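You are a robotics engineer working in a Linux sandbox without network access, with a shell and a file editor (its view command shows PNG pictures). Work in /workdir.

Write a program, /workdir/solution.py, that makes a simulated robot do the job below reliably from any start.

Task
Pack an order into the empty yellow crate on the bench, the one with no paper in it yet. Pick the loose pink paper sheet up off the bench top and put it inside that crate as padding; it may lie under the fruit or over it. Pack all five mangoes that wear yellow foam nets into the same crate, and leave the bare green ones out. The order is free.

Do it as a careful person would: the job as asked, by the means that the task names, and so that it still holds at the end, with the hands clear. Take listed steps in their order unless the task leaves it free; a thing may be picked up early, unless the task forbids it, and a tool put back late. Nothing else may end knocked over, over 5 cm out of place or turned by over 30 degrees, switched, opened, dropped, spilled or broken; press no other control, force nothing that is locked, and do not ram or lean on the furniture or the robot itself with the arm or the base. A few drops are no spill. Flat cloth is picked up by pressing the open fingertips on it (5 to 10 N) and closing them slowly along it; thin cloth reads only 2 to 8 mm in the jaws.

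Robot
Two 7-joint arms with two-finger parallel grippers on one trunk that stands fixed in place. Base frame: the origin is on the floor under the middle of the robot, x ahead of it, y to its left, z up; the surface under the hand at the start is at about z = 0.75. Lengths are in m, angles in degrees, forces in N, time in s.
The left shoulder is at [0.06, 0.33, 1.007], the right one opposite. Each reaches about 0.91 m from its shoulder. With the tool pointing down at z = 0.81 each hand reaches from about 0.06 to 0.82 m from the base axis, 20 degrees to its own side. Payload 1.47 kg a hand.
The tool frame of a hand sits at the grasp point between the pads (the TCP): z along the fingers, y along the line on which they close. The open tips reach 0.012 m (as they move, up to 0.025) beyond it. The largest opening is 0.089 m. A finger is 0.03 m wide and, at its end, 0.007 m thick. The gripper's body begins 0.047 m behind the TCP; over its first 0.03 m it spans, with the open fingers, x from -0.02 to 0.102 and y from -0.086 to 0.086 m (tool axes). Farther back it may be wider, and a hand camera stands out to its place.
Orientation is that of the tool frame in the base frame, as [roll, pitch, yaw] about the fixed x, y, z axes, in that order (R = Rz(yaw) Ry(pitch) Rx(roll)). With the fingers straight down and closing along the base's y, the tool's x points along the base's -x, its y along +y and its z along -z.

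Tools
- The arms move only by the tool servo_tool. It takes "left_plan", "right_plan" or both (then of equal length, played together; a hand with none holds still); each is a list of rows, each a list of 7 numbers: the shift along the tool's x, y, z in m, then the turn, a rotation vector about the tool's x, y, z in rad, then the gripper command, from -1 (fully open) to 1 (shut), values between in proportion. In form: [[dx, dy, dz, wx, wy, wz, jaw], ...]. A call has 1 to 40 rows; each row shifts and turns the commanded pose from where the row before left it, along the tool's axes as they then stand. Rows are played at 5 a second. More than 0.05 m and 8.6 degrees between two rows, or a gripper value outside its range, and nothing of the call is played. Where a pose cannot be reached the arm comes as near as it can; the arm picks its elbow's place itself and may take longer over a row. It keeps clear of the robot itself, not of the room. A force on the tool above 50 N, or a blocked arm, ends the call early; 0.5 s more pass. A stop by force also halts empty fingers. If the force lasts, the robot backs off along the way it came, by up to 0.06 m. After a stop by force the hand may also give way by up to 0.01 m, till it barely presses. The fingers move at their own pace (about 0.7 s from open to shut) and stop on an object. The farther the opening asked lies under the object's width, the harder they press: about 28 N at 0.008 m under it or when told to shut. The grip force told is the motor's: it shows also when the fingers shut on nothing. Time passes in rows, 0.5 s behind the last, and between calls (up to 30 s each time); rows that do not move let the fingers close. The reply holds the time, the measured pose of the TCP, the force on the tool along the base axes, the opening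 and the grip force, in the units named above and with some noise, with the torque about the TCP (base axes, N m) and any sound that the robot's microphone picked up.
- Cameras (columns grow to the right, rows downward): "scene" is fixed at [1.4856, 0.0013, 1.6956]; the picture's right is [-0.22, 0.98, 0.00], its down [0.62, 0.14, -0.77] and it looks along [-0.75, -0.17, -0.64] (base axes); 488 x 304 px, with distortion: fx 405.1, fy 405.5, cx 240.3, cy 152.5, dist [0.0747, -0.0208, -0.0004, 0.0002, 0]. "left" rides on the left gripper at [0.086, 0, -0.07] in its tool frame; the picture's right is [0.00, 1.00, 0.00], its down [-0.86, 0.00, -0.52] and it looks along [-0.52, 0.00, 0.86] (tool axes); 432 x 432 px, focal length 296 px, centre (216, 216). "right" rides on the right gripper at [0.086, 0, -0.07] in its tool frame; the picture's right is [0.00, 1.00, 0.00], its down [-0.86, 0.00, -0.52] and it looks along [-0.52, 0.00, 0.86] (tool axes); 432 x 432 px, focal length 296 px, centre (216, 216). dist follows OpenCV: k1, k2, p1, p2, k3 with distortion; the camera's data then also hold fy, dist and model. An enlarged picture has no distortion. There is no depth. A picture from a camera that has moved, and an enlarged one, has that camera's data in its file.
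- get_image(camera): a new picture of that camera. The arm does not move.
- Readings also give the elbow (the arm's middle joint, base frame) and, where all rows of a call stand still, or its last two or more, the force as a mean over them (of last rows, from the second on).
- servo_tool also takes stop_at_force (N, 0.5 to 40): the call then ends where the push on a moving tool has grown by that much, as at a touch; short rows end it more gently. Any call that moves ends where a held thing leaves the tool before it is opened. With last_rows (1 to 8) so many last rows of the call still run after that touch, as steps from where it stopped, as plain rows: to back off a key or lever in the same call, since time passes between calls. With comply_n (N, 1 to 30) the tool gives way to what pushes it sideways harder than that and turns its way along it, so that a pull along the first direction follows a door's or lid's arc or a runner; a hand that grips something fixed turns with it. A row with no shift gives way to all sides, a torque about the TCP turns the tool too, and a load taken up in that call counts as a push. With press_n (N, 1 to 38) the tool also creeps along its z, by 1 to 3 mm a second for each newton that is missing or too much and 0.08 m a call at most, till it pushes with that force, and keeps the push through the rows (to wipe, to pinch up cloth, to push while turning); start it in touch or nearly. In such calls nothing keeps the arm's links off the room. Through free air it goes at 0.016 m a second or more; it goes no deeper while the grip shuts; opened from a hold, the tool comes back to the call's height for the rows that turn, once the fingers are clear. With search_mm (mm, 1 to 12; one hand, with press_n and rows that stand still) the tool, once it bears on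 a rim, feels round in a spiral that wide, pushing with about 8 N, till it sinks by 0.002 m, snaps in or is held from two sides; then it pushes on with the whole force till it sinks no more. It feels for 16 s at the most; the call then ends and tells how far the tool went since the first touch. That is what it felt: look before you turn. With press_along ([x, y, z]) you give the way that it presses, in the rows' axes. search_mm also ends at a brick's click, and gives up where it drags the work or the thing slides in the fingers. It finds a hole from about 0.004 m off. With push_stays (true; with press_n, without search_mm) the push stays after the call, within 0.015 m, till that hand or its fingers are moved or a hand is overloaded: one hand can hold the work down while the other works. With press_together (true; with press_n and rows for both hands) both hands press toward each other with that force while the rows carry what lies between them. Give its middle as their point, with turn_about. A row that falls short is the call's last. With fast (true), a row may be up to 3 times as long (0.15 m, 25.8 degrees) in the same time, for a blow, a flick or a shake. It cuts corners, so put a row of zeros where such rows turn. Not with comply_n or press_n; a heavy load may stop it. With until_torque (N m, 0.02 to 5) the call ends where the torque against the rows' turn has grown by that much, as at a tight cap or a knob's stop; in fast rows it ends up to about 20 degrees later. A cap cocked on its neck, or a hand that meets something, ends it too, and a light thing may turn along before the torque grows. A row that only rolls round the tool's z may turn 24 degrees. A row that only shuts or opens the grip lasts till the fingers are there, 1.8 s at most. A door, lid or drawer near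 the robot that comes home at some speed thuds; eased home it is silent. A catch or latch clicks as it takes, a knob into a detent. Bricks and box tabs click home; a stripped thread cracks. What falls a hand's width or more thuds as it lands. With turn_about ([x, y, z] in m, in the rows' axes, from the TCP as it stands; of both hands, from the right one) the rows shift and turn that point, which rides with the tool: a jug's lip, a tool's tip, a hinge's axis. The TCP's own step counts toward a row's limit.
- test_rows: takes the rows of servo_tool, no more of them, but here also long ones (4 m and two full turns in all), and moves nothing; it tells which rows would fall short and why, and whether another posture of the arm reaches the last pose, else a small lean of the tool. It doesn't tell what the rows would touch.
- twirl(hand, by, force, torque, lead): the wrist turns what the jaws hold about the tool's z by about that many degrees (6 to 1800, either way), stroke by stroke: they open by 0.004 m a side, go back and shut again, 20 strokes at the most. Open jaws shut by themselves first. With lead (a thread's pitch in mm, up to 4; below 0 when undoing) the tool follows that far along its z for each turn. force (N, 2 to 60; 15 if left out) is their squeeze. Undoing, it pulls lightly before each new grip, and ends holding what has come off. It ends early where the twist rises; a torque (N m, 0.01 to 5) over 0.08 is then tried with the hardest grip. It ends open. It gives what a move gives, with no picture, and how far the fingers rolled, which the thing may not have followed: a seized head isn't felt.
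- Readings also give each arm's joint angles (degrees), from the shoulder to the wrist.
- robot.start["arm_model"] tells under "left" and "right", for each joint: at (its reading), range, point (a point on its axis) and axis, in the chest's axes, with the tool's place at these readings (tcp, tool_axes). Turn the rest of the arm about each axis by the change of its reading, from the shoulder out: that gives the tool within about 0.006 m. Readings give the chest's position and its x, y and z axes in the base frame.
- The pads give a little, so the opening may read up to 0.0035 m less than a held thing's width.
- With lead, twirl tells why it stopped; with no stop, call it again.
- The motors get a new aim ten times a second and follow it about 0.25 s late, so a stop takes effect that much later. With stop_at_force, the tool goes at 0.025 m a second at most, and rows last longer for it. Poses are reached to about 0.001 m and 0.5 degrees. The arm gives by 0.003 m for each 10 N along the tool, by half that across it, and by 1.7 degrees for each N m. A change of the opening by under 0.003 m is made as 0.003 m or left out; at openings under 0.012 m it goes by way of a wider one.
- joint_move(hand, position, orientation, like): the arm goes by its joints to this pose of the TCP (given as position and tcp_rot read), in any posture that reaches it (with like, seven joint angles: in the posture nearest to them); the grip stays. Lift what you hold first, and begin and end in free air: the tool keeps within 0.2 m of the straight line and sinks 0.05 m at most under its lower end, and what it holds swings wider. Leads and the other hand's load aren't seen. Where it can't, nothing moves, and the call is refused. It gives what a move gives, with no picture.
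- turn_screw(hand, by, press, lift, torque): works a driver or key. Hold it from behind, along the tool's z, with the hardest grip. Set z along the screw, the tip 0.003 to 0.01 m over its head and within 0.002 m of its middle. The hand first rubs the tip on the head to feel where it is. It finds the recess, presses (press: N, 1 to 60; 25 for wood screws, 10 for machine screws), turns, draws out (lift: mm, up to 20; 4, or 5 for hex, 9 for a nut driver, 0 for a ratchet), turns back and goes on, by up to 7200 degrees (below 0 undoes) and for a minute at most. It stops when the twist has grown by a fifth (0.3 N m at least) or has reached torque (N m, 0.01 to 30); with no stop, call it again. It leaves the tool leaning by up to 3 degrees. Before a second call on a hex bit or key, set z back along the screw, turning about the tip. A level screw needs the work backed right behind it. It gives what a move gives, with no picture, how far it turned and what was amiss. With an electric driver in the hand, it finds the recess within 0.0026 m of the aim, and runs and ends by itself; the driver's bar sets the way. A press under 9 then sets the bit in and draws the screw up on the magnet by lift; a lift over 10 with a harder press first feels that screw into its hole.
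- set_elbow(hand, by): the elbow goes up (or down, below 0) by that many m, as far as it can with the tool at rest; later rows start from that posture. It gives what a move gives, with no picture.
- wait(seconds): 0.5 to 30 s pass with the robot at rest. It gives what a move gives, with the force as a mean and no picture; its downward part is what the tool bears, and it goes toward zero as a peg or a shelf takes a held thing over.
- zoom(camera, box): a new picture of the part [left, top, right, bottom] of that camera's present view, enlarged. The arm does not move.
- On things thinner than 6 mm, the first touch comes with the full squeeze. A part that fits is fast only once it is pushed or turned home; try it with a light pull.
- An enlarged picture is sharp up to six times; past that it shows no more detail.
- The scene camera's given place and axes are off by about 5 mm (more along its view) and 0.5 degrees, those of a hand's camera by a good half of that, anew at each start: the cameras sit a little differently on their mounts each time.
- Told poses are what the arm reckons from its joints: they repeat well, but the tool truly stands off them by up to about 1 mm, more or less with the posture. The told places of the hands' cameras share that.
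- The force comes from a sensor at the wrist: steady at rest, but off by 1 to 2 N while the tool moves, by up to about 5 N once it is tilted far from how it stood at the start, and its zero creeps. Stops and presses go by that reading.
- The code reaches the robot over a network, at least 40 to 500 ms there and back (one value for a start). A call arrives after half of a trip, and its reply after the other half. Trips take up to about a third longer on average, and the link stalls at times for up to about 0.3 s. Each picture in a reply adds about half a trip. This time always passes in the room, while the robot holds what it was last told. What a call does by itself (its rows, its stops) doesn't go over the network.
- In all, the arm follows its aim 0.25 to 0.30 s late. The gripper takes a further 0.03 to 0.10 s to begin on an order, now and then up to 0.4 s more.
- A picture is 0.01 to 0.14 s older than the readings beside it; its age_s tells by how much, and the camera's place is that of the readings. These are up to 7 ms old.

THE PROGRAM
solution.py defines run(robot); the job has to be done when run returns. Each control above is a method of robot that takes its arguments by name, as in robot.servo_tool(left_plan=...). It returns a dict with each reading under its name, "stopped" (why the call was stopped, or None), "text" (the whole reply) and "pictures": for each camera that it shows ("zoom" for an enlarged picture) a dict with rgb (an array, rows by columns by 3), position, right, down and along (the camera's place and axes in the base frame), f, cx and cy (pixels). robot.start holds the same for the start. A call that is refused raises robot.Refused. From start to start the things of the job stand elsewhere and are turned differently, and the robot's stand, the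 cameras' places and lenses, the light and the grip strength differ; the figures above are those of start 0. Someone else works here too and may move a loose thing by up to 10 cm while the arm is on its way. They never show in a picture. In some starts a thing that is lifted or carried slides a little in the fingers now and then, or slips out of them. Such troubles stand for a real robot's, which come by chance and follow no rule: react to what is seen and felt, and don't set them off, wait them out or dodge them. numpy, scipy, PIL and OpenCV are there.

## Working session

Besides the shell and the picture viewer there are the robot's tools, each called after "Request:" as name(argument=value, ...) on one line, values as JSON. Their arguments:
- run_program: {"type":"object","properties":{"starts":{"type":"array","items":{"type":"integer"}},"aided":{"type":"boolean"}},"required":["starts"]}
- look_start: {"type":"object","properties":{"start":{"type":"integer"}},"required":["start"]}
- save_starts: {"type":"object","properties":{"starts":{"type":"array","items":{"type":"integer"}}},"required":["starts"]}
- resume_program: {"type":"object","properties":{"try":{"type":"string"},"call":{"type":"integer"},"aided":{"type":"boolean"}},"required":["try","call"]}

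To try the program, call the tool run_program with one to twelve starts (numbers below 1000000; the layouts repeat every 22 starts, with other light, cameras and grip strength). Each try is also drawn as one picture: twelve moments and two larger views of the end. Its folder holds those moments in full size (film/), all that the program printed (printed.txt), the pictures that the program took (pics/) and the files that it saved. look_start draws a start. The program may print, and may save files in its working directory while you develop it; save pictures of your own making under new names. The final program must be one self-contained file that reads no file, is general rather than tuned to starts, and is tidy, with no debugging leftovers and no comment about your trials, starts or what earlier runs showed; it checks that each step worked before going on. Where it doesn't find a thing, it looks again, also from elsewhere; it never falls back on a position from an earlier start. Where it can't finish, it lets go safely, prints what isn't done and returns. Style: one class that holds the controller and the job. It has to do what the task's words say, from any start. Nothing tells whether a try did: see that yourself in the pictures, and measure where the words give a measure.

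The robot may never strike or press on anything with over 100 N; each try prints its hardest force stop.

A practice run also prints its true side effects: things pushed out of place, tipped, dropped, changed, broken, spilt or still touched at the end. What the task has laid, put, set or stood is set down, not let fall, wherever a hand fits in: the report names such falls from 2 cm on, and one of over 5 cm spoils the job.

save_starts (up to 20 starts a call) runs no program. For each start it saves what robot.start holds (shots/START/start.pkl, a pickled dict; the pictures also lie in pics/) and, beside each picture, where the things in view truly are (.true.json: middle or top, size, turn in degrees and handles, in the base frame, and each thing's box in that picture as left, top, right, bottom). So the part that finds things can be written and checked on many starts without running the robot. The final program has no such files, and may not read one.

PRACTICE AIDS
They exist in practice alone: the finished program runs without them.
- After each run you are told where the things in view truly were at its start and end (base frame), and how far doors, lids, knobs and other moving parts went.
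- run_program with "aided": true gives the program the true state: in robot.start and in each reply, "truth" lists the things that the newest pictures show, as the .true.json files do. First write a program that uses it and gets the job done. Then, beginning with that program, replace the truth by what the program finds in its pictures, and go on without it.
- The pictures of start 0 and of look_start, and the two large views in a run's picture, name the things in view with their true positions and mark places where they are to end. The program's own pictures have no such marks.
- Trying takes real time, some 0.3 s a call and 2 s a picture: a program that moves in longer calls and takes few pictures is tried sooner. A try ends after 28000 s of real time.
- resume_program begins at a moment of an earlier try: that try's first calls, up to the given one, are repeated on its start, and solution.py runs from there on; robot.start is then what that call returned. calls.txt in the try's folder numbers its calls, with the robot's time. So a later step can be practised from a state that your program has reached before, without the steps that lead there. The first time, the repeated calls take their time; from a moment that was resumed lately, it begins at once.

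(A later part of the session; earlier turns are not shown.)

Request:
run_program(starts=[0,1,2,3,4,5,6,7,8,9,10], aided=true)

```text
start 0: the program ran to its end; ended at 15 s after 11 calls; force stops 0; side effects: none; picture: runs/006_start0/film.png
truly, at the start (base frame, m): pink paper sheet middle [0.44, -0.1, 0.751], its own corners [[0.286, 0.122, 0.75], [0.294, -0.328, 0.75], [0.594, -0.322, 0.75], [0.586, 0.127, 0.75]], 100% lying open; crate marked MEDIUM middle [0.8, -0.1, 0.825], turned -90.0 degrees; sleeved mango middle [0.337, 0.346, 0.782], turned -163.0 degrees; sleeved mango middle [0.442, 0.193, 0.781], turned -1.0 degrees; sleeved mango middle [0.594, 0.277, 0.782], turned -92.0 degrees; sleeved mango middle [0.548, -0.507, 0.782], turned -28.0 degrees; sleeved mango middle [0.58, -0.74, 0.779], turned 154.0 degrees
truly, at the end (base frame, m): pink paper sheet middle [0.44, -0.1, 0.751], its own corners [[0.286, 0.122, 0.75], [0.294, -0.328, 0.75], [0.594, -0.322, 0.75], [0.586, 0.127, 0.75]], 100% lying open; crate marked MEDIUM middle [0.8, -0.1, 0.825], turned -90.0 degrees; sleeved mango middle [0.337, 0.346, 0.782], turned -163.0 degrees; sleeved mango middle [0.442, 0.193, 0.781], turned -1.0 degrees; sleeved mango middle [0.594, 0.277, 0.782], turned -92.0 degrees; sleeved mango middle [0.548, -0.507, 0.782], turned -28.0 degrees; sleeved mango middle [0.58, -0.74, 0.779], turned 154.0 degrees; foam sleeve middle [0.76, -0.51, 0.77], its own corners [[0.71, -0.557, 0.773], [0.763, -0.578, 0.775], [0.811, -0.464, 0.766], [0.758, -0.442, 0.771]], 100% lying open; foam sleeve middle [0.74, -0.434, 0.758], its own corners [[0.676, -0.41, 0.759], [0.68, -0.468, 0.76], [0.804, -0.459, 0.757], [0.8, -0.402, 0.76]],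 100% lying open; foam sleeve middle [0.745, -0.587, 0.758], its own corners [[0.688, -0.548, 0.757], [0.679, -0.605, 0.761], [0.802, -0.626, 0.758], [0.811, -0.569, 0.759]], 100% lying open; foam sleeve middle [0.765, -0.511, 0.757], its own corners [[0.704, -0.48, 0.76], [0.701, -0.537, 0.756], [0.826, -0.543, 0.76], [0.829, -0.485, 0.757]], 100% lying open; foam sleeve middle [0.775, -0.659, 0.757], its own corners [[0.715, -0.626, 0.76], [0.71, -0.684, 0.755], [0.835, -0.691, 0.76], [0.839, -0.634, 0.758]], 100% lying open; medium green mango middle [0.756, -0.741, 0.778], turned -12.0 degrees; mango stalk middle [0.87, -0.43, 0.753], turned -70.0 degrees; large green mango middle [0.771, -0.844, 0.781], turned 9.0 degrees
.158, 0.069, 0.064], 'yaw': -1.0, 'tilt': 4, 'foot_top_z': [0.743, 0.818]}, {'name': 'sleeved mango', 'centre': [0.594, 0.277, 0.782], 'size': [0.143, 0.071, 0.066], 'yaw': -92.0, 'tilt': 4, 'foot_top_z': [0.743, 0.82]}, {'name': 'sleeved mango', 'centre': [0.548, -0.507, 0.782], 'size': [0.153, 0.072, 0.067], 'yaw': -28.0, 'tilt': 4, 'foot_top_z': [0.743, 0.821]}, {'name': 'sleeved mango', 'centre': [0.58, -0.74, 0.779], 'size': [0.158, 0.066, 0.062], 'yaw': 154.0, 'tilt': 4, 'foot_top_z': [0.743, 0.815]}, {'name': 'foam sleeve', 'centre': [0.76, -0.51, 0.77], 'corners': [[0.811, -0.464, 0.766], [0.758, -0.442, 0.771], [0.71, -0.557, 0.773], [0.763, -0.578, 0.775]], 'top_z': 0.78, 'own_corners': [[0.71, -0.557, 0.773], [0.763, -0.578, 0.775], [0.811, -0.464, 0.766], [0.758, -0.442, 0.771]], 'lies_open': 1.0}, {'name': 'foam sleeve', 'centre': [0.74, -0.434, 0.758], 'corners': [[0.804, -0.459, 0.757], [0.8, -0.402, 0.76], [0.676, -0.41, 0.759], [0.68, -0.468, 0.76]], 'top_z': 0.767, 'own_corners': [[0.676, -0.41, 0.759], [0.68, -0.468, 0.76], [0.804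, -0.459, 0.757], [0.8, -0.402, 0.76]], 'lies_open': 1.0}, {'name': 'foam sleeve', 'centre': [0.745, -0.587, 0.758], 'corners': [[0.811, -0.569, 0.759], [0.688, -0.548, 0.757], [0.679, -0.605, 0.761], [0.802, -0.626, 0.758]], 'top_z': 0.768, 'own_corners': [[0.688, -0.548, 0.757], [0.679, -0.605, 0.761], [0.802, -0.626, 0.758], [0.811, -0.569, 0.759]], 'lies_open': 1.0}, {'name': 'foam sleeve', 'centre': [0.765, -0.511, 0.757], 'corners': [[0.829, -0.485, 0.757], [0.704, -0.48, 0.76], [0.701, -0.537, 0.756], [0.826, -0.543, 0.76]], 'top_z': 0.769, 'own_corners': [[0.704, -0.48, 0.76], [0.701, -0.537, 0.756], [0.826, -0.543, 0.76], [0.829, -0.485, 0.757]], 'lies_open': 1.0}, {'name': 'foam sleeve', 'centre': [0.775, -0.659, 0.757], 'corners': [[0.839, -0.634, 0.758], [0.715, -0.626, 0.76], [0.71, -0.684, 0.755], [0.835, -0.691, 0.76]], 'top_z': 0.769, 'own_corners': [[0.715, -0.626, 0.76], [0.71, -0.684, 0.755], [0.835, -0.691, 0.76], [0.839, -0.634, 0.758]], 'lies_open': 1.0}, {'name': 'medium green mango', 'centre': [0.756, -0.741, 0.778], 'size': [0.14, 0.071, 0.062], 'yaw': -12.0, 'tilt': 8, 'foot_top_z': [0.738, 0.818]}, {'name': 'mango stalk', 'centre': [0.87, -0.43, 0.753], 'size': [0.029, 0.012, 0.007], 'yaw': -70.0, 'tilt': 0, 'foot_top_z': [0.749, 0.757]}, {'name': 'large green mango', 'centre': [0.771, -0.844, 0.781], 'size': [0.152, 0.077, 0.067], 'yaw': 9.0, 'tilt': 7, 'foot_top_z': [0.738, 0.824]}]

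start 1: the program ran to its end; ended at 22 s after 11 calls; force stops 0; side effects: none; picture: runs/006_start1/film.png
truly, at the start (base frame, m): pink paper sheet middle [0.44, -0.15, 0.751], its own corners [[0.286, 0.072, 0.75], [0.294, -0.378, 0.75], [0.594, -0.372, 0.75], [0.586, 0.077, 0.75]], 100% lying open; crate marked MEDIUM middle [0.8, -0.15, 0.825], turned -90.0 degrees; sleeved mango middle [0.397, 0.268, 0.782], turned 0.0 degrees; sleeved mango middle [0.389, 0.172, 0.781], turned 7.0 degrees; sleeved mango middle [0.766, 0.217, 0.782], turned -5.0 degrees; sleeved mango middle [0.288, -0.545, 0.782], turned -75.0 degrees; sleeved mango middle [0.54, -0.569, 0.779], turned 164.0 degrees
truly, at the end (base frame, m): pink paper sheet middle [0.44, -0.15, 0.751], its own corners [[0.286, 0.072, 0.75], [0.294, -0.378, 0.75], [0.594, -0.372, 0.75], [0.586, 0.077, 0.75]], 100% lying open; crate marked MEDIUM middle [0.8, -0.15, 0.825], turned -90.0 degrees; sleeved mango middle [0.397, 0.268, 0.782], turned 0.0 degrees; sleeved mango middle [0.389, 0.172, 0.781], turned 7.0 degrees; sleeved mango middle [0.766, 0.217, 0.782], turned -5.0 degrees; sleeved mango middle [0.288, -0.545, 0.782], turned -75.0 degrees; sleeved mango middle [0.54, -0.569, 0.779], turned 164.0 degrees
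op_z': [0.743, 0.821]}, {'name': 'sleeved mango', 'centre': [0.54, -0.569, 0.779], 'size': [0.158, 0.066, 0.062], 'yaw': 164.0, 'tilt': 4, 'foot_top_z': [0.743, 0.815]}]
move t 11.8 stop None []
    left [ 0.4006  0.2202  1.2496 -0.1913  9.9003  0.0659] F [0.3, 0.1, 0.2] gap 0.0888 0.0 q [14.0, -21.4, 4.2, 93.0, -1.6, 99.0, 17.5] el [0.0021, 0.3399, 1.2988]
    right [ 0.6195 -0.1397  1.2708  0.0381 41.7     0.1094] F [0.0, -0.7, 0.4] gap 0.0888 0.1 q [24.0, -1.6, 0.0, 86.2, -18.6, 57.6, 28.6] el [0.1011, -0.3117, 1.3009]
move t 17.9 stop None []
    left [ 0.3963  0.2679  1.1    -0.1007  0.3996 -0.2007] F [0.1, -0.1, 0.1] gap 0.0888 0.2 q [14.3, -26.4, -2.9, 120.3, -1.2, 85.6, 11.7] el [-0.0199, 0.3528, 1.2929]
    right [  0.29    -0.5434   1.0984 -74.9003   0.2636   0.1747] F [0.2, 0.1, 0.0] gap 0.0888 0.1 q [-2.7, -37.1, -27.2, 123.6, -15.8, 90.2, 49.8] el [-0.0809, -0.3471, 1.2689]
move t 20.5 stop None []
    left [ 0.3958  0.2685  0.9696 -0.1002 -0.1998  0.1003] F [0.1, 0.0, 0.0] gap 0.0888 0.0 q [13.8, -25.0, -3.0, 140.6, -1.5, 64.6, 11.6] el [-0.014, 0.3511, 1.2949]
    right [  0.2871  -0.5459   0.97   -75.       0.0776  -0.2898] F [0.1, 0.1, 0.2] gap 0.0888 0.1 q [-3.9, -38.3, -33.4, 144.4, -21.5, 70.1, 51.4] el [-0.0889, -0.349, 1.264]
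[{'name': 'pink paper sheet', 'centre': [0.44, -0.15, 0.751], 'corners': [[0.594, -0.372, 0.75], [0.586, 0.077, 0.75], [0.286, 0.072, 0.75], [0.294, -0.378, 0.75]], 'top_z': 0.754, 'own_corners': [[0.286, 0.072, 0.75], [0.294, -0.378, 0.75], [0.594, -0.372, 0.75], [0.586, 0.077, 0.75]], 'lies_open': 1.0}, {'name': 'crate marked MEDIUM', 'centre': [0.8, -0.15, 0.825], 'size': [0.52, 0.36, 0.15], 'yaw': -90.0, 'tilt': 0, 'foot_top_z': [0.75, 0.9], 'handles': [[0.8, 0.101, 0.889], [0.8, -0.401, 0.889]]}, {'name': 'sleeved mango', 'centre': [0.397, 0.268, 0.782], 'size': [0.146, 0.073, 0.068], 'yaw': 0.0, 'tilt': 4, 'foot_top_z': [0.743, 0.822]}, {'name': 'sleeved mango', 'centre': [0.389, 0.172, 0.781], 'size': [0.158, 0.069, 0.064], 'yaw': 7.0, 'tilt': 4, 'foot_top_z': [0.743, 0.818]}, {'name': 'sleeved mango', 'centre': [0.766, 0.217, 0.782], 'size': [0.143, 0.071, 0.066], 'yaw': -5.0, 'tilt': 4, 'foot_top_z': [0.743, 0.82]}, {'name': 'sleeved mango', 'centre': [0.288, -0.545, 0.782], 'size': [0.153, 0.072, 0.067], 'yaw': -75.0, 'tilt': 4, 'foot_top_z': [0.743, 0.821]}, {'name': 'sleeved mango', 'centre': [0.54, -0.569, 0.779], 'size': [0.158, 0.066, 0.062], 'yaw': 164.0, 'tilt': 4, 'foot_top_z': [0.743, 0.815]}]

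start 2: the program ran to its end; ended at 14 s after 11 calls; force stops 0; side effects: none; picture: runs/006_start2/film.png
truly, at the start (base frame, m): pink paper sheet middle [0.44, -0.15, 0.751], its own corners [[0.286, 0.072, 0.75], [0.294, -0.378, 0.75], [0.594, -0.372, 0.75], [0.586, 0.077, 0.75]], 100% lying open; crate marked MEDIUM middle [0.8, -0.15, 0.825], turned -90.0 degrees; sleeved mango middle [0.465, 0.31, 0.782], turned 0.0 degrees; sleeved mango middle [0.412, 0.162, 0.781], turned 175.0 degrees; sleeved mango middle [0.814, 0.258, 0.782], turned 8.0 degrees; sleeved mango middle [0.353, -0.477, 0.782], turned -165.0 degrees; sleeved mango middle [0.46, -0.634, 0.779], turned -83.0 degrees
truly, at the end (base frame, m): pink paper sheet middle [0.44, -0.15, 0.751], its own corners [[0.286, 0.072, 0.75], [0.294, -0.378, 0.75], [0.594, -0.372, 0.75], [0.586, 0.077, 0.75]], 100% lying open; crate marked MEDIUM middle [0.8, -0.15, 0.825], turned -90.0 degrees; sleeved mango middle [0.465, 0.31, 0.782], turned 0.0 degrees; sleeved mango middle [0.412, 0.162, 0.781], turned 175.0 degrees; sleeved mango middle [0.814, 0.258, 0.782], turned 8.0 degrees; sleeved mango middle [0.353, -0.477, 0.782], turned -165.0 degrees; sleeved mango middle [0.46, -0.634, 0.779], turned -83.0 degrees; foam sleeve middle [0.74, -0.484, 0.758], its own corners [[0.676, -0.46, 0.759], [0.68, -0.518, 0.76], [0.804, -0.509, 0.757], [0.8, -0.452, 0.76]], 100% lying open
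0.089 0.0 q [11.0, -21.5, 6.1, 92.8, -0.4, 99.2, 16.8] el [0.001, 0.336, 1.2988]
    right [ 0.6206 -0.1395  1.2701 -0.0618 41.8001  0.0365] F [1.0, -1.4, -0.1] gap 0.089 0.0 q [24.9, -1.5, -1.0, 86.2, -18.7, 57.4, 28.7] el [0.1009, -0.3119, 1.301]
move t 12.4 stop None []
    left [ 0.4653  0.3104  1.0997 -0.2003 -0.1993  0.2007] F [0.1, 0.0, 0.1] gap 0.089 0.0 q [6.8, -13.7, -3.4, 109.5, -1.0, 84.4, 3.4] el [0.0419, 0.335, 1.304]
    right [ 0.3524 -0.4774  1.0994 14.9002  0.0452  0.219 ] F [0.3, -0.2, -0.1] gap 0.089 0.1 q [17.9, -35.6, -30.9, 121.5, -17.2, 90.1, -22.9] el [-0.059, -0.397, 1.271]
move t 13.8 stop None []
    left [ 0.4649  0.3099  0.9707 -0.2003 -0.1993  0.2007] F [0.2, 0.1, 0.1] gap 0.089 0.1 q [6.6, -12.1, -3.4, 129.1, -1.0, 63.1, 3.5] el [0.05, 0.334, 1.304]
    right [ 0.3538 -0.4772  0.9692 14.8     0.0255 -0.0967] F [0.1, -0.2, -0.3] gap 0.089 0.1 q [16.6, -35.7, -36.8, 142.0, -22.1, 69.3, -21.4] el [-0.062, -0.3988, 1.2701]
[{'name': 'pink paper sheet', 'centre': [0.44, -0.15, 0.751], 'corners': [[0.594, -0.372, 0.75], [0.586, 0.077, 0.75], [0.286, 0.072, 0.75], [0.294, -0.378, 0.75]], 'top_z': 0.754, 'own_corners': [[0.286, 0.072, 0.75], [0.294, -0.378, 0.75], [0.594, -0.372, 0.75], [0.586, 0.077, 0.75]], 'lies_open': 1.0}, {'name': 'crate marked MEDIUM', 'centre': [0.8, -0.15, 0.825], 'size': [0.52, 0.36, 0.15], 'yaw': -90.0, 'tilt': 0, 'foot_top_z': [0.75, 0.9], 'handles': [[0.8, 0.101, 0.889], [0.8, -0.401, 0.889]]}, {'name': 'sleeved mango', 'centre': [0.465, 0.31, 0.782], 'size': [0.146, 0.073, 0.068], 'yaw': 0.0, 'tilt': 4, 'foot_top_z': [0.743, 0.822]}, {'name': 'sleeved mango', 'centre': [0.412, 0.162, 0.781], 'size': [0.158, 0.069, 0.064], 'yaw': 175.0, 'tilt': 4, 'foot_top_z': [0.743, 0.818]}, {'name': 'sleeved mango', 'centre': [0.814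, 0.258, 0.782], 'size': [0.143, 0.071, 0.066], 'yaw': 8.0, 'tilt': 4, 'foot_top_z': [0.743, 0.82]}, {'name': 'sleeved mango', 'centre': [0.353, -0.477, 0.782], 'size': [0.153, 0.072, 0.067], 'yaw': -165.0, 'tilt': 4, 'foot_top_z': [0.743, 0.821]}, {'name': 'sleeved mango', 'centre': [0.46, -0.634, 0.779], 'size': [0.158, 0.066, 0.062], 'yaw': -83.0, 'tilt': 4, 'foot_top_z': [0.743, 0.815]}, {'name': 'foam sleeve', 'centre': [0.74, -0.484, 0.758], 'corners': [[0.804, -0.509, 0.757], [0.8, -0.452, 0.76], [0.676, -0.46, 0.759], [0.68, -0.518, 0.76]], 'top_z': 0.767, 'own_corners': [[0.676, -0.46, 0.759], [0.68, -0.518, 0.76], [0.804, -0.509, 0.757], [0.8, -0.452, 0.76]], 'lies_open': 1.0}]

start 3: the program ran to its end; ended at 20 s after 11 calls; force stops 0; side effects: none; picture: runs/006_start3/film.png
truly, at the start (base frame, m): pink paper sheet middle [0.39, -0.1, 0.751], its own corners [[0.236, 0.122, 0.75], [0.244, -0.328, 0.75], [0.544, -0.322, 0.75], [0.536, 0.127, 0.75]], 100% lying open; crate marked MEDIUM middle [0.75, -0.1, 0.825], turned -90.0 degrees; sleeved mango middle [0.396, 0.334, 0.782], turned 68.0 degrees; sleeved mango middle [0.374, 0.187, 0.781], turned -5.0 degrees; sleeved mango middle [0.794, 0.323, 0.782], turned -161.0 degrees; sleeved mango middle [0.448, -0.449, 0.782], turned -24.0 degrees; sleeved mango middle [0.283, -0.645, 0.779], turned -1.0 degrees
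truly, at the end (base frame, m): pink paper sheet middle [0.39, -0.1, 0.751], its own corners [[0.236, 0.122, 0.75], [0.244, -0.328, 0.75], [0.544, -0.322, 0.75], [0.536, 0.127, 0.75]], 100% lying open; crate marked MEDIUM middle [0.75, -0.1, 0.825], turned -90.0 degrees; sleeved mango middle [0.396, 0.334, 0.782], turned 68.0 degrees; sleeved mango middle [0.374, 0.187, 0.781], turned -5.0 degrees; sleeved mango middle [0.794, 0.323, 0.782], turned -161.0 degrees; sleeved mango middle [0.448, -0.449, 0.782], turned -24.0 degrees; sleeved mango middle [0.283, -0.645, 0.779], turned -1.0 degrees; foam sleeve middle [0.69, -0.434, 0.758], its own corners [[0.626, -0.41, 0.759], [0.63, -0.468, 0.76], [0.754, -0.459, 0.757], [0.75, -0.401, 0.76]], 100% lying open; foam sleeve middle [0.71, -0.51, 0.77], its own corners [[0.66, -0.556, 0.773], [0.713, -0.578, 0.775], [0.761, -0.464, 0.766], [0.708, -0.442, 0.771]], 100% lying open; foam sleeve middle [0.715, -0.511, 0.757], its own corners [[0.654, -0.479, 0.76], [0.651, -0.537, 0.756], [0.776, -0.543, 0.76], [0.779, -0.485, 0.757]], 100% lying open; foam sleeve middle [0.695, -0.587, 0.758], its own corners [[0.638, -0.548, 0.757], [0.629, -0.605, 0.761], [0.752, -0.626, 0.758], [0.761, -0.568, 0.759]], 100% lying open; foam sleeve middle [0.725, -0.659, 0.757], its own corners [[0.665, -0.626, 0.76], [0.66, -0.684, 0.755], [0.785, -0.691, 0.76], [0.789, -0.634, 0.758]], 100% lying open; medium green mango middle [0.706, -0.741, 0.778], turned -12.0 degrees
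[0.75, 0.9], 'handles': [[0.75, 0.151, 0.889], [0.75, -0.351, 0.889]]}, {'name': 'sleeved mango', 'centre': [0.396, 0.334, 0.782], 'size': [0.146, 0.073, 0.068], 'yaw': 68.0, 'tilt': 4, 'foot_top_z': [0.743, 0.822]}, {'name': 'sleeved mango', 'centre': [0.374, 0.187, 0.781], 'size': [0.158, 0.069, 0.064], 'yaw': -5.0, 'tilt': 4, 'foot_top_z': [0.743, 0.818]}, {'name': 'sleeved mango', 'centre': [0.794, 0.323, 0.782], 'size': [0.143, 0.071, 0.066], 'yaw': -161.0, 'tilt': 4, 'foot_top_z': [0.743, 0.82]}, {'name': 'sleeved mango', 'centre': [0.448, -0.449, 0.782], 'size': [0.153, 0.072, 0.067], 'yaw': -24.0, 'tilt': 4, 'foot_top_z': [0.743, 0.821]}, {'name': 'sleeved mango', 'centre': [0.283, -0.645, 0.779], 'size': [0.158, 0.066, 0.062], 'yaw': -1.0, 'tilt': 4, 'foot_top_z': [0.743, 0.815]}, {'name': 'foam sleeve', 'centre': [0.69, -0.434, 0.758], 'corners': [[0.754, -0.459, 0.757], [0.75, -0.401, 0.76], [0.626, -0.41, 0.759], [0.63, -0.468, 0.76]], 'top_z': 0.767, 'own_corners': [[0.626, -0.41, 0.759], [0.63, -0.468, 0.76], [0.754, -0.459, 0.757], [0.75, -0.401, 0.76]], 'lies_open': 1.0}, {'name': 'foam sleeve', 'centre': [0.71, -0.51, 0.77], 'corners': [[0.761, -0.464, 0.766], [0.708, -0.442, 0.771], [0.66, -0.556, 0.773], [0.713, -0.578, 0.775]], 'top_z': 0.78, 'own_corners': [[0.66, -0.556, 0.773], [0.713, -0.578, 0.775], [0.761, -0.464, 0.766], [0.708, -0.442, 0.771]], 'lies_open': 1.0}, {'name': 'foam sleeve', 'centre': [0.715, -0.511, 0.757], 'corners': [[0.779, -0.485, 0.757], [0.654, -0.479, 0.76], [0.651, -0.537, 0.756], [0.776, -0.543, 0.76]], 'top_z': 0.769, 'own_corners': [[0.654, -0.479, 0.76], [0.651, -0.537, 0.756], [0.776, -0.543, 0.76], [0.779, -0.485, 0.757]], 'lies_open': 1.0}, {'name': 'foam sleeve', 'centre': [0.695, -0.587, 0.758], 'corners': [[0.761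, -0.568, 0.759], [0.638, -0.548, 0.757], [0.629, -0.605, 0.761], [0.752, -0.626, 0.758]], 'top_z': 0.768, 'own_corners': [[0.638, -0.548, 0.757], [0.629, -0.605, 0.761], [0.752, -0.626, 0.758], [0.761, -0.568, 0.759]], 'lies_open': 1.0}, {'name': 'foam sleeve', 'centre': [0.725, -0.659, 0.757], 'corners': [[0.789, -0.634, 0.758], [0.665, -0.626, 0.76], [0.66, -0.684, 0.755], [0.785, -0.691, 0.76]], 'top_z': 0.769, 'own_corners': [[0.665, -0.626, 0.76], [0.66, -0.684, 0.755], [0.785, -0.691, 0.76], [0.789, -0.634, 0.758]], 'lies_open': 1.0}, {'name': 'medium green mango', 'centre': [0.706, -0.741, 0.778], 'size': [0.14, 0.071, 0.062], 'yaw': -12.0, 'tilt': 8, 'foot_top_z': [0.738, 0.818]}]

start 4: the program ran to its end; ended at 14 s after 11 calls; force stops 0; side effects: none; picture: runs/006_start4/film.png
truly, at the start (base frame, m): pink paper sheet middle [0.44, -0.1, 0.751], its own corners [[0.286, 0.122, 0.75], [0.294, -0.328, 0.75], [0.594, -0.322, 0.75], [0.586, 0.127, 0.75]], 100% lying open; crate marked MEDIUM middle [0.8, -0.1, 0.825], turned -90.0 degrees; sleeved mango middle [0.383, 0.332, 0.782], turned 52.0 degrees; sleeved mango middle [0.387, 0.197, 0.781], turned 172.0 degrees; sleeved mango middle [0.732, 0.329, 0.782], turned -89.0 degrees; sleeved mango middle [0.524, -0.431, 0.782], turned 179.0 degrees; sleeved mango middle [0.344, -0.668, 0.779], turned 118.0 degrees
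truly, at the end (base frame, m): pink paper sheet middle [0.44, -0.1, 0.751], its own corners [[0.286, 0.122, 0.75], [0.294, -0.328, 0.75], [0.594, -0.322, 0.75], [0.586, 0.127, 0.75]], 100% lying open; crate marked MEDIUM middle [0.8, -0.1, 0.825], turned -90.0 degrees; sleeved mango middle [0.383, 0.332, 0.782], turned 52.0 degrees; sleeved mango middle [0.387, 0.197, 0.781], turned 172.0 degrees; sleeved mango middle [0.732, 0.329, 0.782], turned -89.0 degrees; sleeved mango middle [0.524, -0.431, 0.782], turned 179.0 degrees; sleeved mango middle [0.344, -0.668, 0.779], turned 118.0 degrees; foam sleeve middle [0.74, -0.434, 0.758], its own corners [[0.676, -0.41, 0.759], [0.68, -0.468, 0.76], [0.804, -0.459, 0.757], [0.8, -0.402, 0.76]], 100% lying open; foam sleeve middle [0.76, -0.51, 0.77], its own corners [[0.71, -0.557, 0.773], [0.763, -0.578, 0.775], [0.811, -0.464, 0.766], [0.758, -0.442, 0.771]], 100% lying open; foam sleeve middle [0.765, -0.511, 0.757], its own corners [[0.704, -0.48, 0.76], [0.701, -0.537, 0.756], [0.826, -0.543, 0.76], [0.829, -0.485, 0.757]], 100% lying open; foam sleeve middle [0.745, -0.587, 0.758], its own corners [[0.688, -0.548, 0.757], [0.679, -0.605, 0.761], [0.802, -0.626, 0.758], [0.811, -0.569, 0.759]], 100% lying open; mango stalk middle [0.87, -0.43, 0.753], turned -70.0 degrees
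75], [0.286, 0.122, 0.75], [0.294, -0.328, 0.75]], 'top_z': 0.754, 'own_corners': [[0.286, 0.122, 0.75], [0.294, -0.328, 0.75], [0.594, -0.322, 0.75], [0.586, 0.127, 0.75]], 'lies_open': 1.0}, {'name': 'crate marked MEDIUM', 'centre': [0.8, -0.1, 0.825], 'size': [0.52, 0.36, 0.15], 'yaw': -90.0, 'tilt': 0, 'foot_top_z': [0.75, 0.9], 'handles': [[0.8, 0.151, 0.889], [0.8, -0.351, 0.889]]}, {'name': 'sleeved mango', 'centre': [0.383, 0.332, 0.782], 'size': [0.146, 0.073, 0.068], 'yaw': 52.0, 'tilt': 4, 'foot_top_z': [0.743, 0.822]}, {'name': 'sleeved mango', 'centre': [0.387, 0.197, 0.781], 'size': [0.158, 0.069, 0.064], 'yaw': 172.0, 'tilt': 4, 'foot_top_z': [0.743, 0.818]}, {'name': 'sleeved mango', 'centre': [0.732, 0.329, 0.782], 'size': [0.143, 0.071, 0.066], 'yaw': -89.0, 'tilt': 4, 'foot_top_z': [0.743, 0.82]}, {'name': 'sleeved mango', 'centre': [0.524, -0.431, 0.782], 'size': [0.153, 0.072, 0.067], 'yaw': 179.0, 'tilt': 4, 'foot_top_z': [0.743, 0.821]}, {'name': 'sleeved mango', 'centre': [0.344, -0.668, 0.779], 'size': [0.158, 0.066, 0.062], 'yaw': 118.0, 'tilt': 4, 'foot_top_z': [0.743, 0.815]}, {'name': 'foam sleeve', 'centre': [0.74, -0.434, 0.758], 'corners': [[0.804, -0.459, 0.757], [0.8, -0.402, 0.76], [0.676, -0.41, 0.759], [0.68, -0.468, 0.76]], 'top_z': 0.767, 'own_corners': [[0.676, -0.41, 0.759], [0.68, -0.468, 0.76], [0.804, -0.459, 0.757], [0.8, -0.402, 0.76]], 'lies_open': 1.0}, {'name': 'foam sleeve', 'centre': [0.76, -0.51, 0.77], 'corners': [[0.811, -0.464, 0.766], [0.758, -0.442, 0.771], [0.71, -0.557, 0.773], [0.763, -0.578, 0.775]], 'top_z': 0.78, 'own_corners': [[0.71, -0.557, 0.773], [0.763, -0.578, 0.775], [0.811, -0.464, 0.766], [0.758, -0.442, 0.771]], 'lies_open': 1.0}, {'name': 'foam sleeve', 'centre': [0.765, -0.511, 0.757], 'corners':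 [[0.829, -0.485, 0.757], [0.704, -0.48, 0.76], [0.701, -0.537, 0.756], [0.826, -0.543, 0.76]], 'top_z': 0.769, 'own_corners': [[0.704, -0.48, 0.76], [0.701, -0.537, 0.756], [0.826, -0.543, 0.76], [0.829, -0.485, 0.757]], 'lies_open': 1.0}, {'name': 'foam sleeve', 'centre': [0.745, -0.587, 0.758], 'corners': [[0.811, -0.569, 0.759], [0.688, -0.548, 0.757], [0.679, -0.605, 0.761], [0.802, -0.626, 0.758]], 'top_z': 0.768, 'own_corners': [[0.688, -0.548, 0.757], [0.679, -0.605, 0.761], [0.802, -0.626, 0.758], [0.811, -0.569, 0.759]], 'lies_open': 1.0}, {'name': 'mango stalk', 'centre': [0.87, -0.43, 0.753], 'size': [0.029, 0.012, 0.007], 'yaw': -70.0, 'tilt': 0, 'foot_top_z': [0.749, 0.757]}]

start 5: the program ran to its end; ended at 16 s after 11 calls; force stops 0; side effects: none; picture: runs/006_start5/film.png
truly, at the start (base frame, m): pink paper sheet middle [0.39, -0.1, 0.751], its own corners [[0.236, 0.122, 0.75], [0.244, -0.328, 0.75], [0.544, -0.322, 0.75], [0.536, 0.127, 0.75]], 100% lying open; crate marked MEDIUM middle [0.793, -0.123, 0.825], turned -89.0 degrees; sleeved mango middle [0.336, 0.338, 0.782], turned -146.0 degrees; sleeved mango middle [0.368, 0.198, 0.781], turned 0.0 degrees; sleeved mango middle [0.671, 0.247, 0.782], turned 96.0 degrees; sleeved mango middle [0.426, -0.534, 0.782], turned -87.0 degrees; sleeved mango middle [0.399, -0.747, 0.779], turned -102.0 degrees
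truly, at the end (base frame, m): pink paper sheet middle [0.39, -0.1, 0.751], its own corners [[0.236, 0.122, 0.75], [0.244, -0.328, 0.75], [0.544, -0.322, 0.75], [0.536, 0.127, 0.75]], 100% lying open; crate marked MEDIUM middle [0.793, -0.123, 0.825], turned -89.0 degrees; sleeved mango middle [0.336, 0.338, 0.782], turned -146.0 degrees; sleeved mango middle [0.368, 0.198, 0.781], turned 0.0 degrees; sleeved mango middle [0.671, 0.247, 0.782], turned 96.0 degrees; sleeved mango middle [0.426, -0.534, 0.782], turned -87.0 degrees; sleeved mango middle [0.399, -0.747, 0.779], turned -102.0 degrees; foam sleeve middle [0.695, -0.587, 0.758], its own corners [[0.638, -0.548, 0.757], [0.629, -0.605, 0.761], [0.752, -0.626, 0.758], [0.761, -0.568, 0.759]], 100% lying open; foam sleeve middle [0.71, -0.51, 0.77], its own corners [[0.66, -0.556, 0.773], [0.713, -0.578, 0.775], [0.761, -0.464, 0.766], [0.708, -0.442, 0.771]], 100% lying open; foam sleeve middle [0.69, -0.434, 0.758], its own corners [[0.626, -0.41, 0.759], [0.63, -0.468, 0.76], [0.754, -0.459, 0.757], [0.75, -0.401, 0.76]], 100% lying open; foam sleeve middle [0.715, -0.511, 0.757], its own corners [[0.654, -0.479, 0.76], [0.651, -0.537, 0.756], [0.776, -0.543, 0.76], [0.779, -0.485, 0.757]], 100% lying open; foam sleeve middle [0.725, -0.659, 0.757], its own corners [[0.665, -0.626, 0.76], [0.66, -0.684, 0.755], [0.785, -0.691, 0.76], [0.789, -0.634, 0.758]], 100% lying open; medium green mango middle [0.706, -0.741, 0.778], turned -12.0 degrees
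75, 0.9], 'handles': [[0.787, 0.128, 0.889], [0.799, -0.374, 0.889]]}, {'name': 'sleeved mango', 'centre': [0.336, 0.338, 0.782], 'size': [0.146, 0.073, 0.068], 'yaw': -146.0, 'tilt': 4, 'foot_top_z': [0.743, 0.822]}, {'name': 'sleeved mango', 'centre': [0.368, 0.198, 0.781], 'size': [0.158, 0.069, 0.064], 'yaw': 0.0, 'tilt': 4, 'foot_top_z': [0.743, 0.818]}, {'name': 'sleeved mango', 'centre': [0.671, 0.247, 0.782], 'size': [0.143, 0.071, 0.066], 'yaw': 96.0, 'tilt': 4, 'foot_top_z': [0.743, 0.82]}, {'name': 'sleeved mango', 'centre': [0.426, -0.534, 0.782], 'size': [0.153, 0.072, 0.067], 'yaw': -87.0, 'tilt': 4, 'foot_top_z': [0.743, 0.821]}, {'name': 'sleeved mango', 'centre': [0.399, -0.747, 0.779], 'size': [0.158, 0.066, 0.062], 'yaw': -102.0, 'tilt': 4, 'foot_top_z': [0.743, 0.815]}, {'name': 'foam sleeve', 'centre': [0.695, -0.587, 0.758], 'corners': [[0.761, -0.568, 0.759], [0.638, -0.548, 0.757], [0.629, -0.605, 0.761], [0.752, -0.626, 0.758]], 'top_z': 0.768, 'own_corners': [[0.638, -0.548, 0.757], [0.629, -0.605, 0.761], [0.752, -0.626, 0.758], [0.761, -0.568, 0.759]], 'lies_open': 1.0}, {'name': 'foam sleeve', 'centre': [0.71, -0.51, 0.77], 'corners': [[0.761, -0.464, 0.766], [0.708, -0.442, 0.771], [0.66, -0.556, 0.773], [0.713, -0.578, 0.775]], 'top_z': 0.78, 'own_corners': [[0.66, -0.556, 0.773], [0.713, -0.578, 0.775], [0.761, -0.464, 0.766], [0.708, -0.442, 0.771]], 'lies_open': 1.0}, {'name': 'foam sleeve', 'centre': [0.69, -0.434, 0.758], 'corners': [[0.754, -0.459, 0.757], [0.75, -0.401, 0.76], [0.626, -0.41, 0.759], [0.63, -0.468, 0.76]], 'top_z': 0.767, 'own_corners': [[0.626, -0.41, 0.759], [0.63, -0.468, 0.76], [0.754, -0.459, 0.757], [0.75, -0.401, 0.76]], 'lies_open': 1.0}, {'name': 'foam sleeve', 'centre': [0.715, -0.511, 0.757], 'corners': [[0.779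, -0.485, 0.757], [0.654, -0.479, 0.76], [0.651, -0.537, 0.756], [0.776, -0.543, 0.76]], 'top_z': 0.769, 'own_corners': [[0.654, -0.479, 0.76], [0.651, -0.537, 0.756], [0.776, -0.543, 0.76], [0.779, -0.485, 0.757]], 'lies_open': 1.0}, {'name': 'foam sleeve', 'centre': [0.725, -0.659, 0.757], 'corners': [[0.789, -0.634, 0.758], [0.665, -0.626, 0.76], [0.66, -0.684, 0.755], [0.785, -0.691, 0.76]], 'top_z': 0.769, 'own_corners': [[0.665, -0.626, 0.76], [0.66, -0.684, 0.755], [0.785, -0.691, 0.76], [0.789, -0.634, 0.758]], 'lies_open': 1.0}, {'name': 'medium green mango', 'centre': [0.706, -0.741, 0.778], 'size': [0.14, 0.071, 0.062], 'yaw': -12.0, 'tilt': 8, 'foot_top_z': [0.738, 0.818]}]

start 6: the program ran to its end; ended at 16 s after 11 calls; force stops 0; side effects: none; picture: runs/006_start6/film.png
truly, at the start (base frame, m): pink paper sheet middle [0.39, -0.1, 0.751], its own corners [[0.236, 0.122, 0.75], [0.244, -0.328, 0.75], [0.544, -0.322, 0.75], [0.536, 0.127, 0.75]], 100% lying open; crate marked MEDIUM middle [0.755, -0.086, 0.825], turned -92.0 degrees; sleeved mango middle [0.327, 0.345, 0.782], turned -98.0 degrees; sleeved mango middle [0.481, 0.325, 0.781], turned -65.0 degrees; sleeved mango middle [0.792, 0.298, 0.782], turned -127.0 degrees; sleeved mango middle [0.29, -0.479, 0.782], turned 176.0 degrees; sleeved mango middle [0.356, -0.604, 0.779], turned 18.0 degrees
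truly, at the end (base frame, m): pink paper sheet middle [0.39, -0.1, 0.751], its own corners [[0.236, 0.122, 0.75], [0.244, -0.328, 0.75], [0.544, -0.322, 0.75], [0.536, 0.127, 0.75]], 100% lying open; crate marked MEDIUM middle [0.755, -0.086, 0.825], turned -92.0 degrees; sleeved mango middle [0.327, 0.345, 0.782], turned -98.0 degrees; sleeved mango middle [0.481, 0.325, 0.781], turned -65.0 degrees; sleeved mango middle [0.792, 0.298, 0.782], turned -127.0 degrees; sleeved mango middle [0.29, -0.479, 0.782], turned 176.0 degrees; sleeved mango middle [0.356, -0.604, 0.779], turned 18.0 degrees
21]}, {'name': 'sleeved mango', 'centre': [0.356, -0.604, 0.779], 'size': [0.158, 0.066, 0.062], 'yaw': 18.0, 'tilt': 4, 'foot_top_z': [0.743, 0.815]}]
move t 9.4 stop None []
    left [ 0.4     0.2192  1.25    0.0087 10.      0.1005] F [0.1, -0.1, -0.1] gap 0.0889 0.1 q [24.9, -21.4, -2.8, 93.0, -5.0, 99.2, 21.0] el [0.008, 0.3571, 1.299]
    right [ 0.6193 -0.1407  1.2705 -0.0385 42.1    -0.1096] F [-0.1, -0.1, 0.0] gap 0.0889 0.0 q [26.6, -1.9, -2.6, 86.9, -19.3, 57.1, 29.1] el [0.0989, -0.313, 1.3021]
move t 13.9 stop None []
    left [  0.4806   0.3251   1.1003 -65.      -0.0845   0.1813] F [-0.3, 0.1, 0.0] gap 0.0889 0.0 q [29.0, -12.1, -24.7, 106.6, -5.2, 84.5, -59.8] el [0.0581, 0.3561, 1.3032]
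    right [ 0.2919 -0.4777  1.0998 -4.2     0.2992 -0.022 ] F [0.2, -0.2, -0.2] gap 0.0889 0.0 q [14.1, -47.3, -27.5, 127.9, -20.0, 95.3, -3.3] el [-0.112, -0.398, 1.2402]
move t 15.3 stop None []
    left [  0.4815   0.3248   0.9693 -65.      -0.0906  -0.0423] F [-0.3, 0.2, -0.1] gap 0.0889 0.1 q [27.8, -10.0, -25.7, 126.2, -4.8, 63.0, -60.4] el [0.0671, 0.3519, 1.304]
    right [ 0.2895 -0.4797  0.9696 -3.6     0.0063  0.0998] F [0.2, 0.0, -0.1] gap 0.0889 0.0 q [12.0, -50.9, -35.7, 149.3, -27.6, 77.3, -2.1] el [-0.1298, -0.402, 1.2249]
[{'name': 'pink paper sheet', 'centre': [0.39, -0.1, 0.751], 'corners': [[0.544, -0.322, 0.75], [0.536, 0.127, 0.75], [0.236, 0.122, 0.75], [0.244, -0.328, 0.75]], 'top_z': 0.754, 'own_corners': [[0.236, 0.122, 0.75], [0.244, -0.328, 0.75], [0.544, -0.322, 0.75], [0.536, 0.127, 0.75]], 'lies_open': 1.0}, {'name': 'crate marked MEDIUM', 'centre': [0.755, -0.086, 0.825], 'size': [0.52, 0.36, 0.15], 'yaw': -92.0, 'tilt': 0, 'foot_top_z': [0.75, 0.9], 'handles': [[0.765, 0.165, 0.889], [0.745, -0.337, 0.889]]}, {'name': 'sleeved mango', 'centre': [0.327, 0.345, 0.782], 'size': [0.146, 0.073, 0.068], 'yaw': -98.0, 'tilt': 4, 'foot_top_z': [0.743, 0.822]}, {'name': 'sleeved mango', 'centre': [0.481, 0.325, 0.781], 'size': [0.158, 0.069, 0.064], 'yaw': -65.0, 'tilt': 4, 'foot_top_z': [0.743, 0.818]}, {'name': 'sleeved mango', 'centre': [0.792, 0.298, 0.782], 'size': [0.143, 0.071, 0.066], 'yaw': -127.0, 'tilt': 4, 'foot_top_z': [0.743, 0.82]}, {'name': 'sleeved mango', 'centre': [0.29, -0.479, 0.782], 'size': [0.153, 0.072, 0.067], 'yaw': 176.0, 'tilt': 4, 'foot_top_z': [0.743, 0.821]}, {'name': 'sleeved mango', 'centre': [0.356, -0.604, 0.779], 'size': [0.158, 0.066, 0.062], 'yaw': 18.0, 'tilt': 4, 'foot_top_z': [0.743, 0.815]}]

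start 7: the program ran to its end; ended at 14 s after 11 calls; force stops 0; side effects: none; picture: runs/006_start7/film.png
truly, at the start (base frame, m): pink paper sheet middle [0.39, -0.05, 0.751], its own corners [[0.236, 0.172, 0.75], [0.244, -0.278, 0.75], [0.544, -0.272, 0.75], [0.536, 0.177, 0.75]], 100% lying open; crate marked MEDIUM middle [0.75, -0.05, 0.825], turned -90.0 degrees; sleeved mango middle [0.322, 0.369, 0.782], turned -25.0 degrees; sleeved mango middle [0.365, 0.222, 0.781], turned 5.0 degrees; sleeved mango middle [0.597, 0.337, 0.782], turned 127.0 degrees; sleeved mango middle [0.563, -0.439, 0.782], turned 90.0 degrees; sleeved mango middle [0.369, -0.483, 0.779], turned -103.0 degrees
truly, at the end (base frame, m): pink paper sheet middle [0.39, -0.05, 0.751], its own corners [[0.236, 0.172, 0.75], [0.244, -0.278, 0.75], [0.544, -0.272, 0.75], [0.536, 0.177, 0.75]], 100% lying open; crate marked MEDIUM middle [0.75, -0.05, 0.825], turned -90.0 degrees; sleeved mango middle [0.322, 0.369, 0.782], turned -25.0 degrees; sleeved mango middle [0.365, 0.222, 0.781], turned 5.0 degrees; sleeved mango middle [0.597, 0.337, 0.782], turned 127.0 degrees; sleeved mango middle [0.563, -0.439, 0.782], turned 90.0 degrees; sleeved mango middle [0.369, -0.483, 0.779], turned -103.0 degrees; foam sleeve middle [0.71, -0.46, 0.77], its own corners [[0.66, -0.506, 0.773], [0.713, -0.528, 0.775], [0.761, -0.414, 0.766], [0.708, -0.392, 0.771]], 100% lying open; foam sleeve middle [0.69, -0.384, 0.758], its own corners [[0.626, -0.36, 0.759], [0.63, -0.418, 0.76], [0.754, -0.409, 0.757], [0.75, -0.351, 0.76]], 100% lying open; foam sleeve middle [0.715, -0.461, 0.757], its own corners [[0.654, -0.429, 0.76], [0.651, -0.487, 0.756], [0.776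, -0.493, 0.76], [0.779, -0.435, 0.757]], 100% lying open; foam sleeve middle [0.695, -0.537, 0.758], its own corners [[0.638, -0.498, 0.757], [0.629, -0.555, 0.761], [0.752, -0.576, 0.758], [0.761, -0.518, 0.759]], 100% lying open; foam sleeve middle [0.725, -0.609, 0.757], its own corners [[0.665, -0.576, 0.76], [0.66, -0.634, 0.755], [0.785, -0.641, 0.76], [0.789, -0.584, 0.758]], 100% lying open; medium green mango middle [0.707, -0.691, 0.778], turned -12.0 degrees; sponge middle [0.92, -0.45, 0.766]; large green mango middle [0.721, -0.794, 0.781], turned 9.0 degrees
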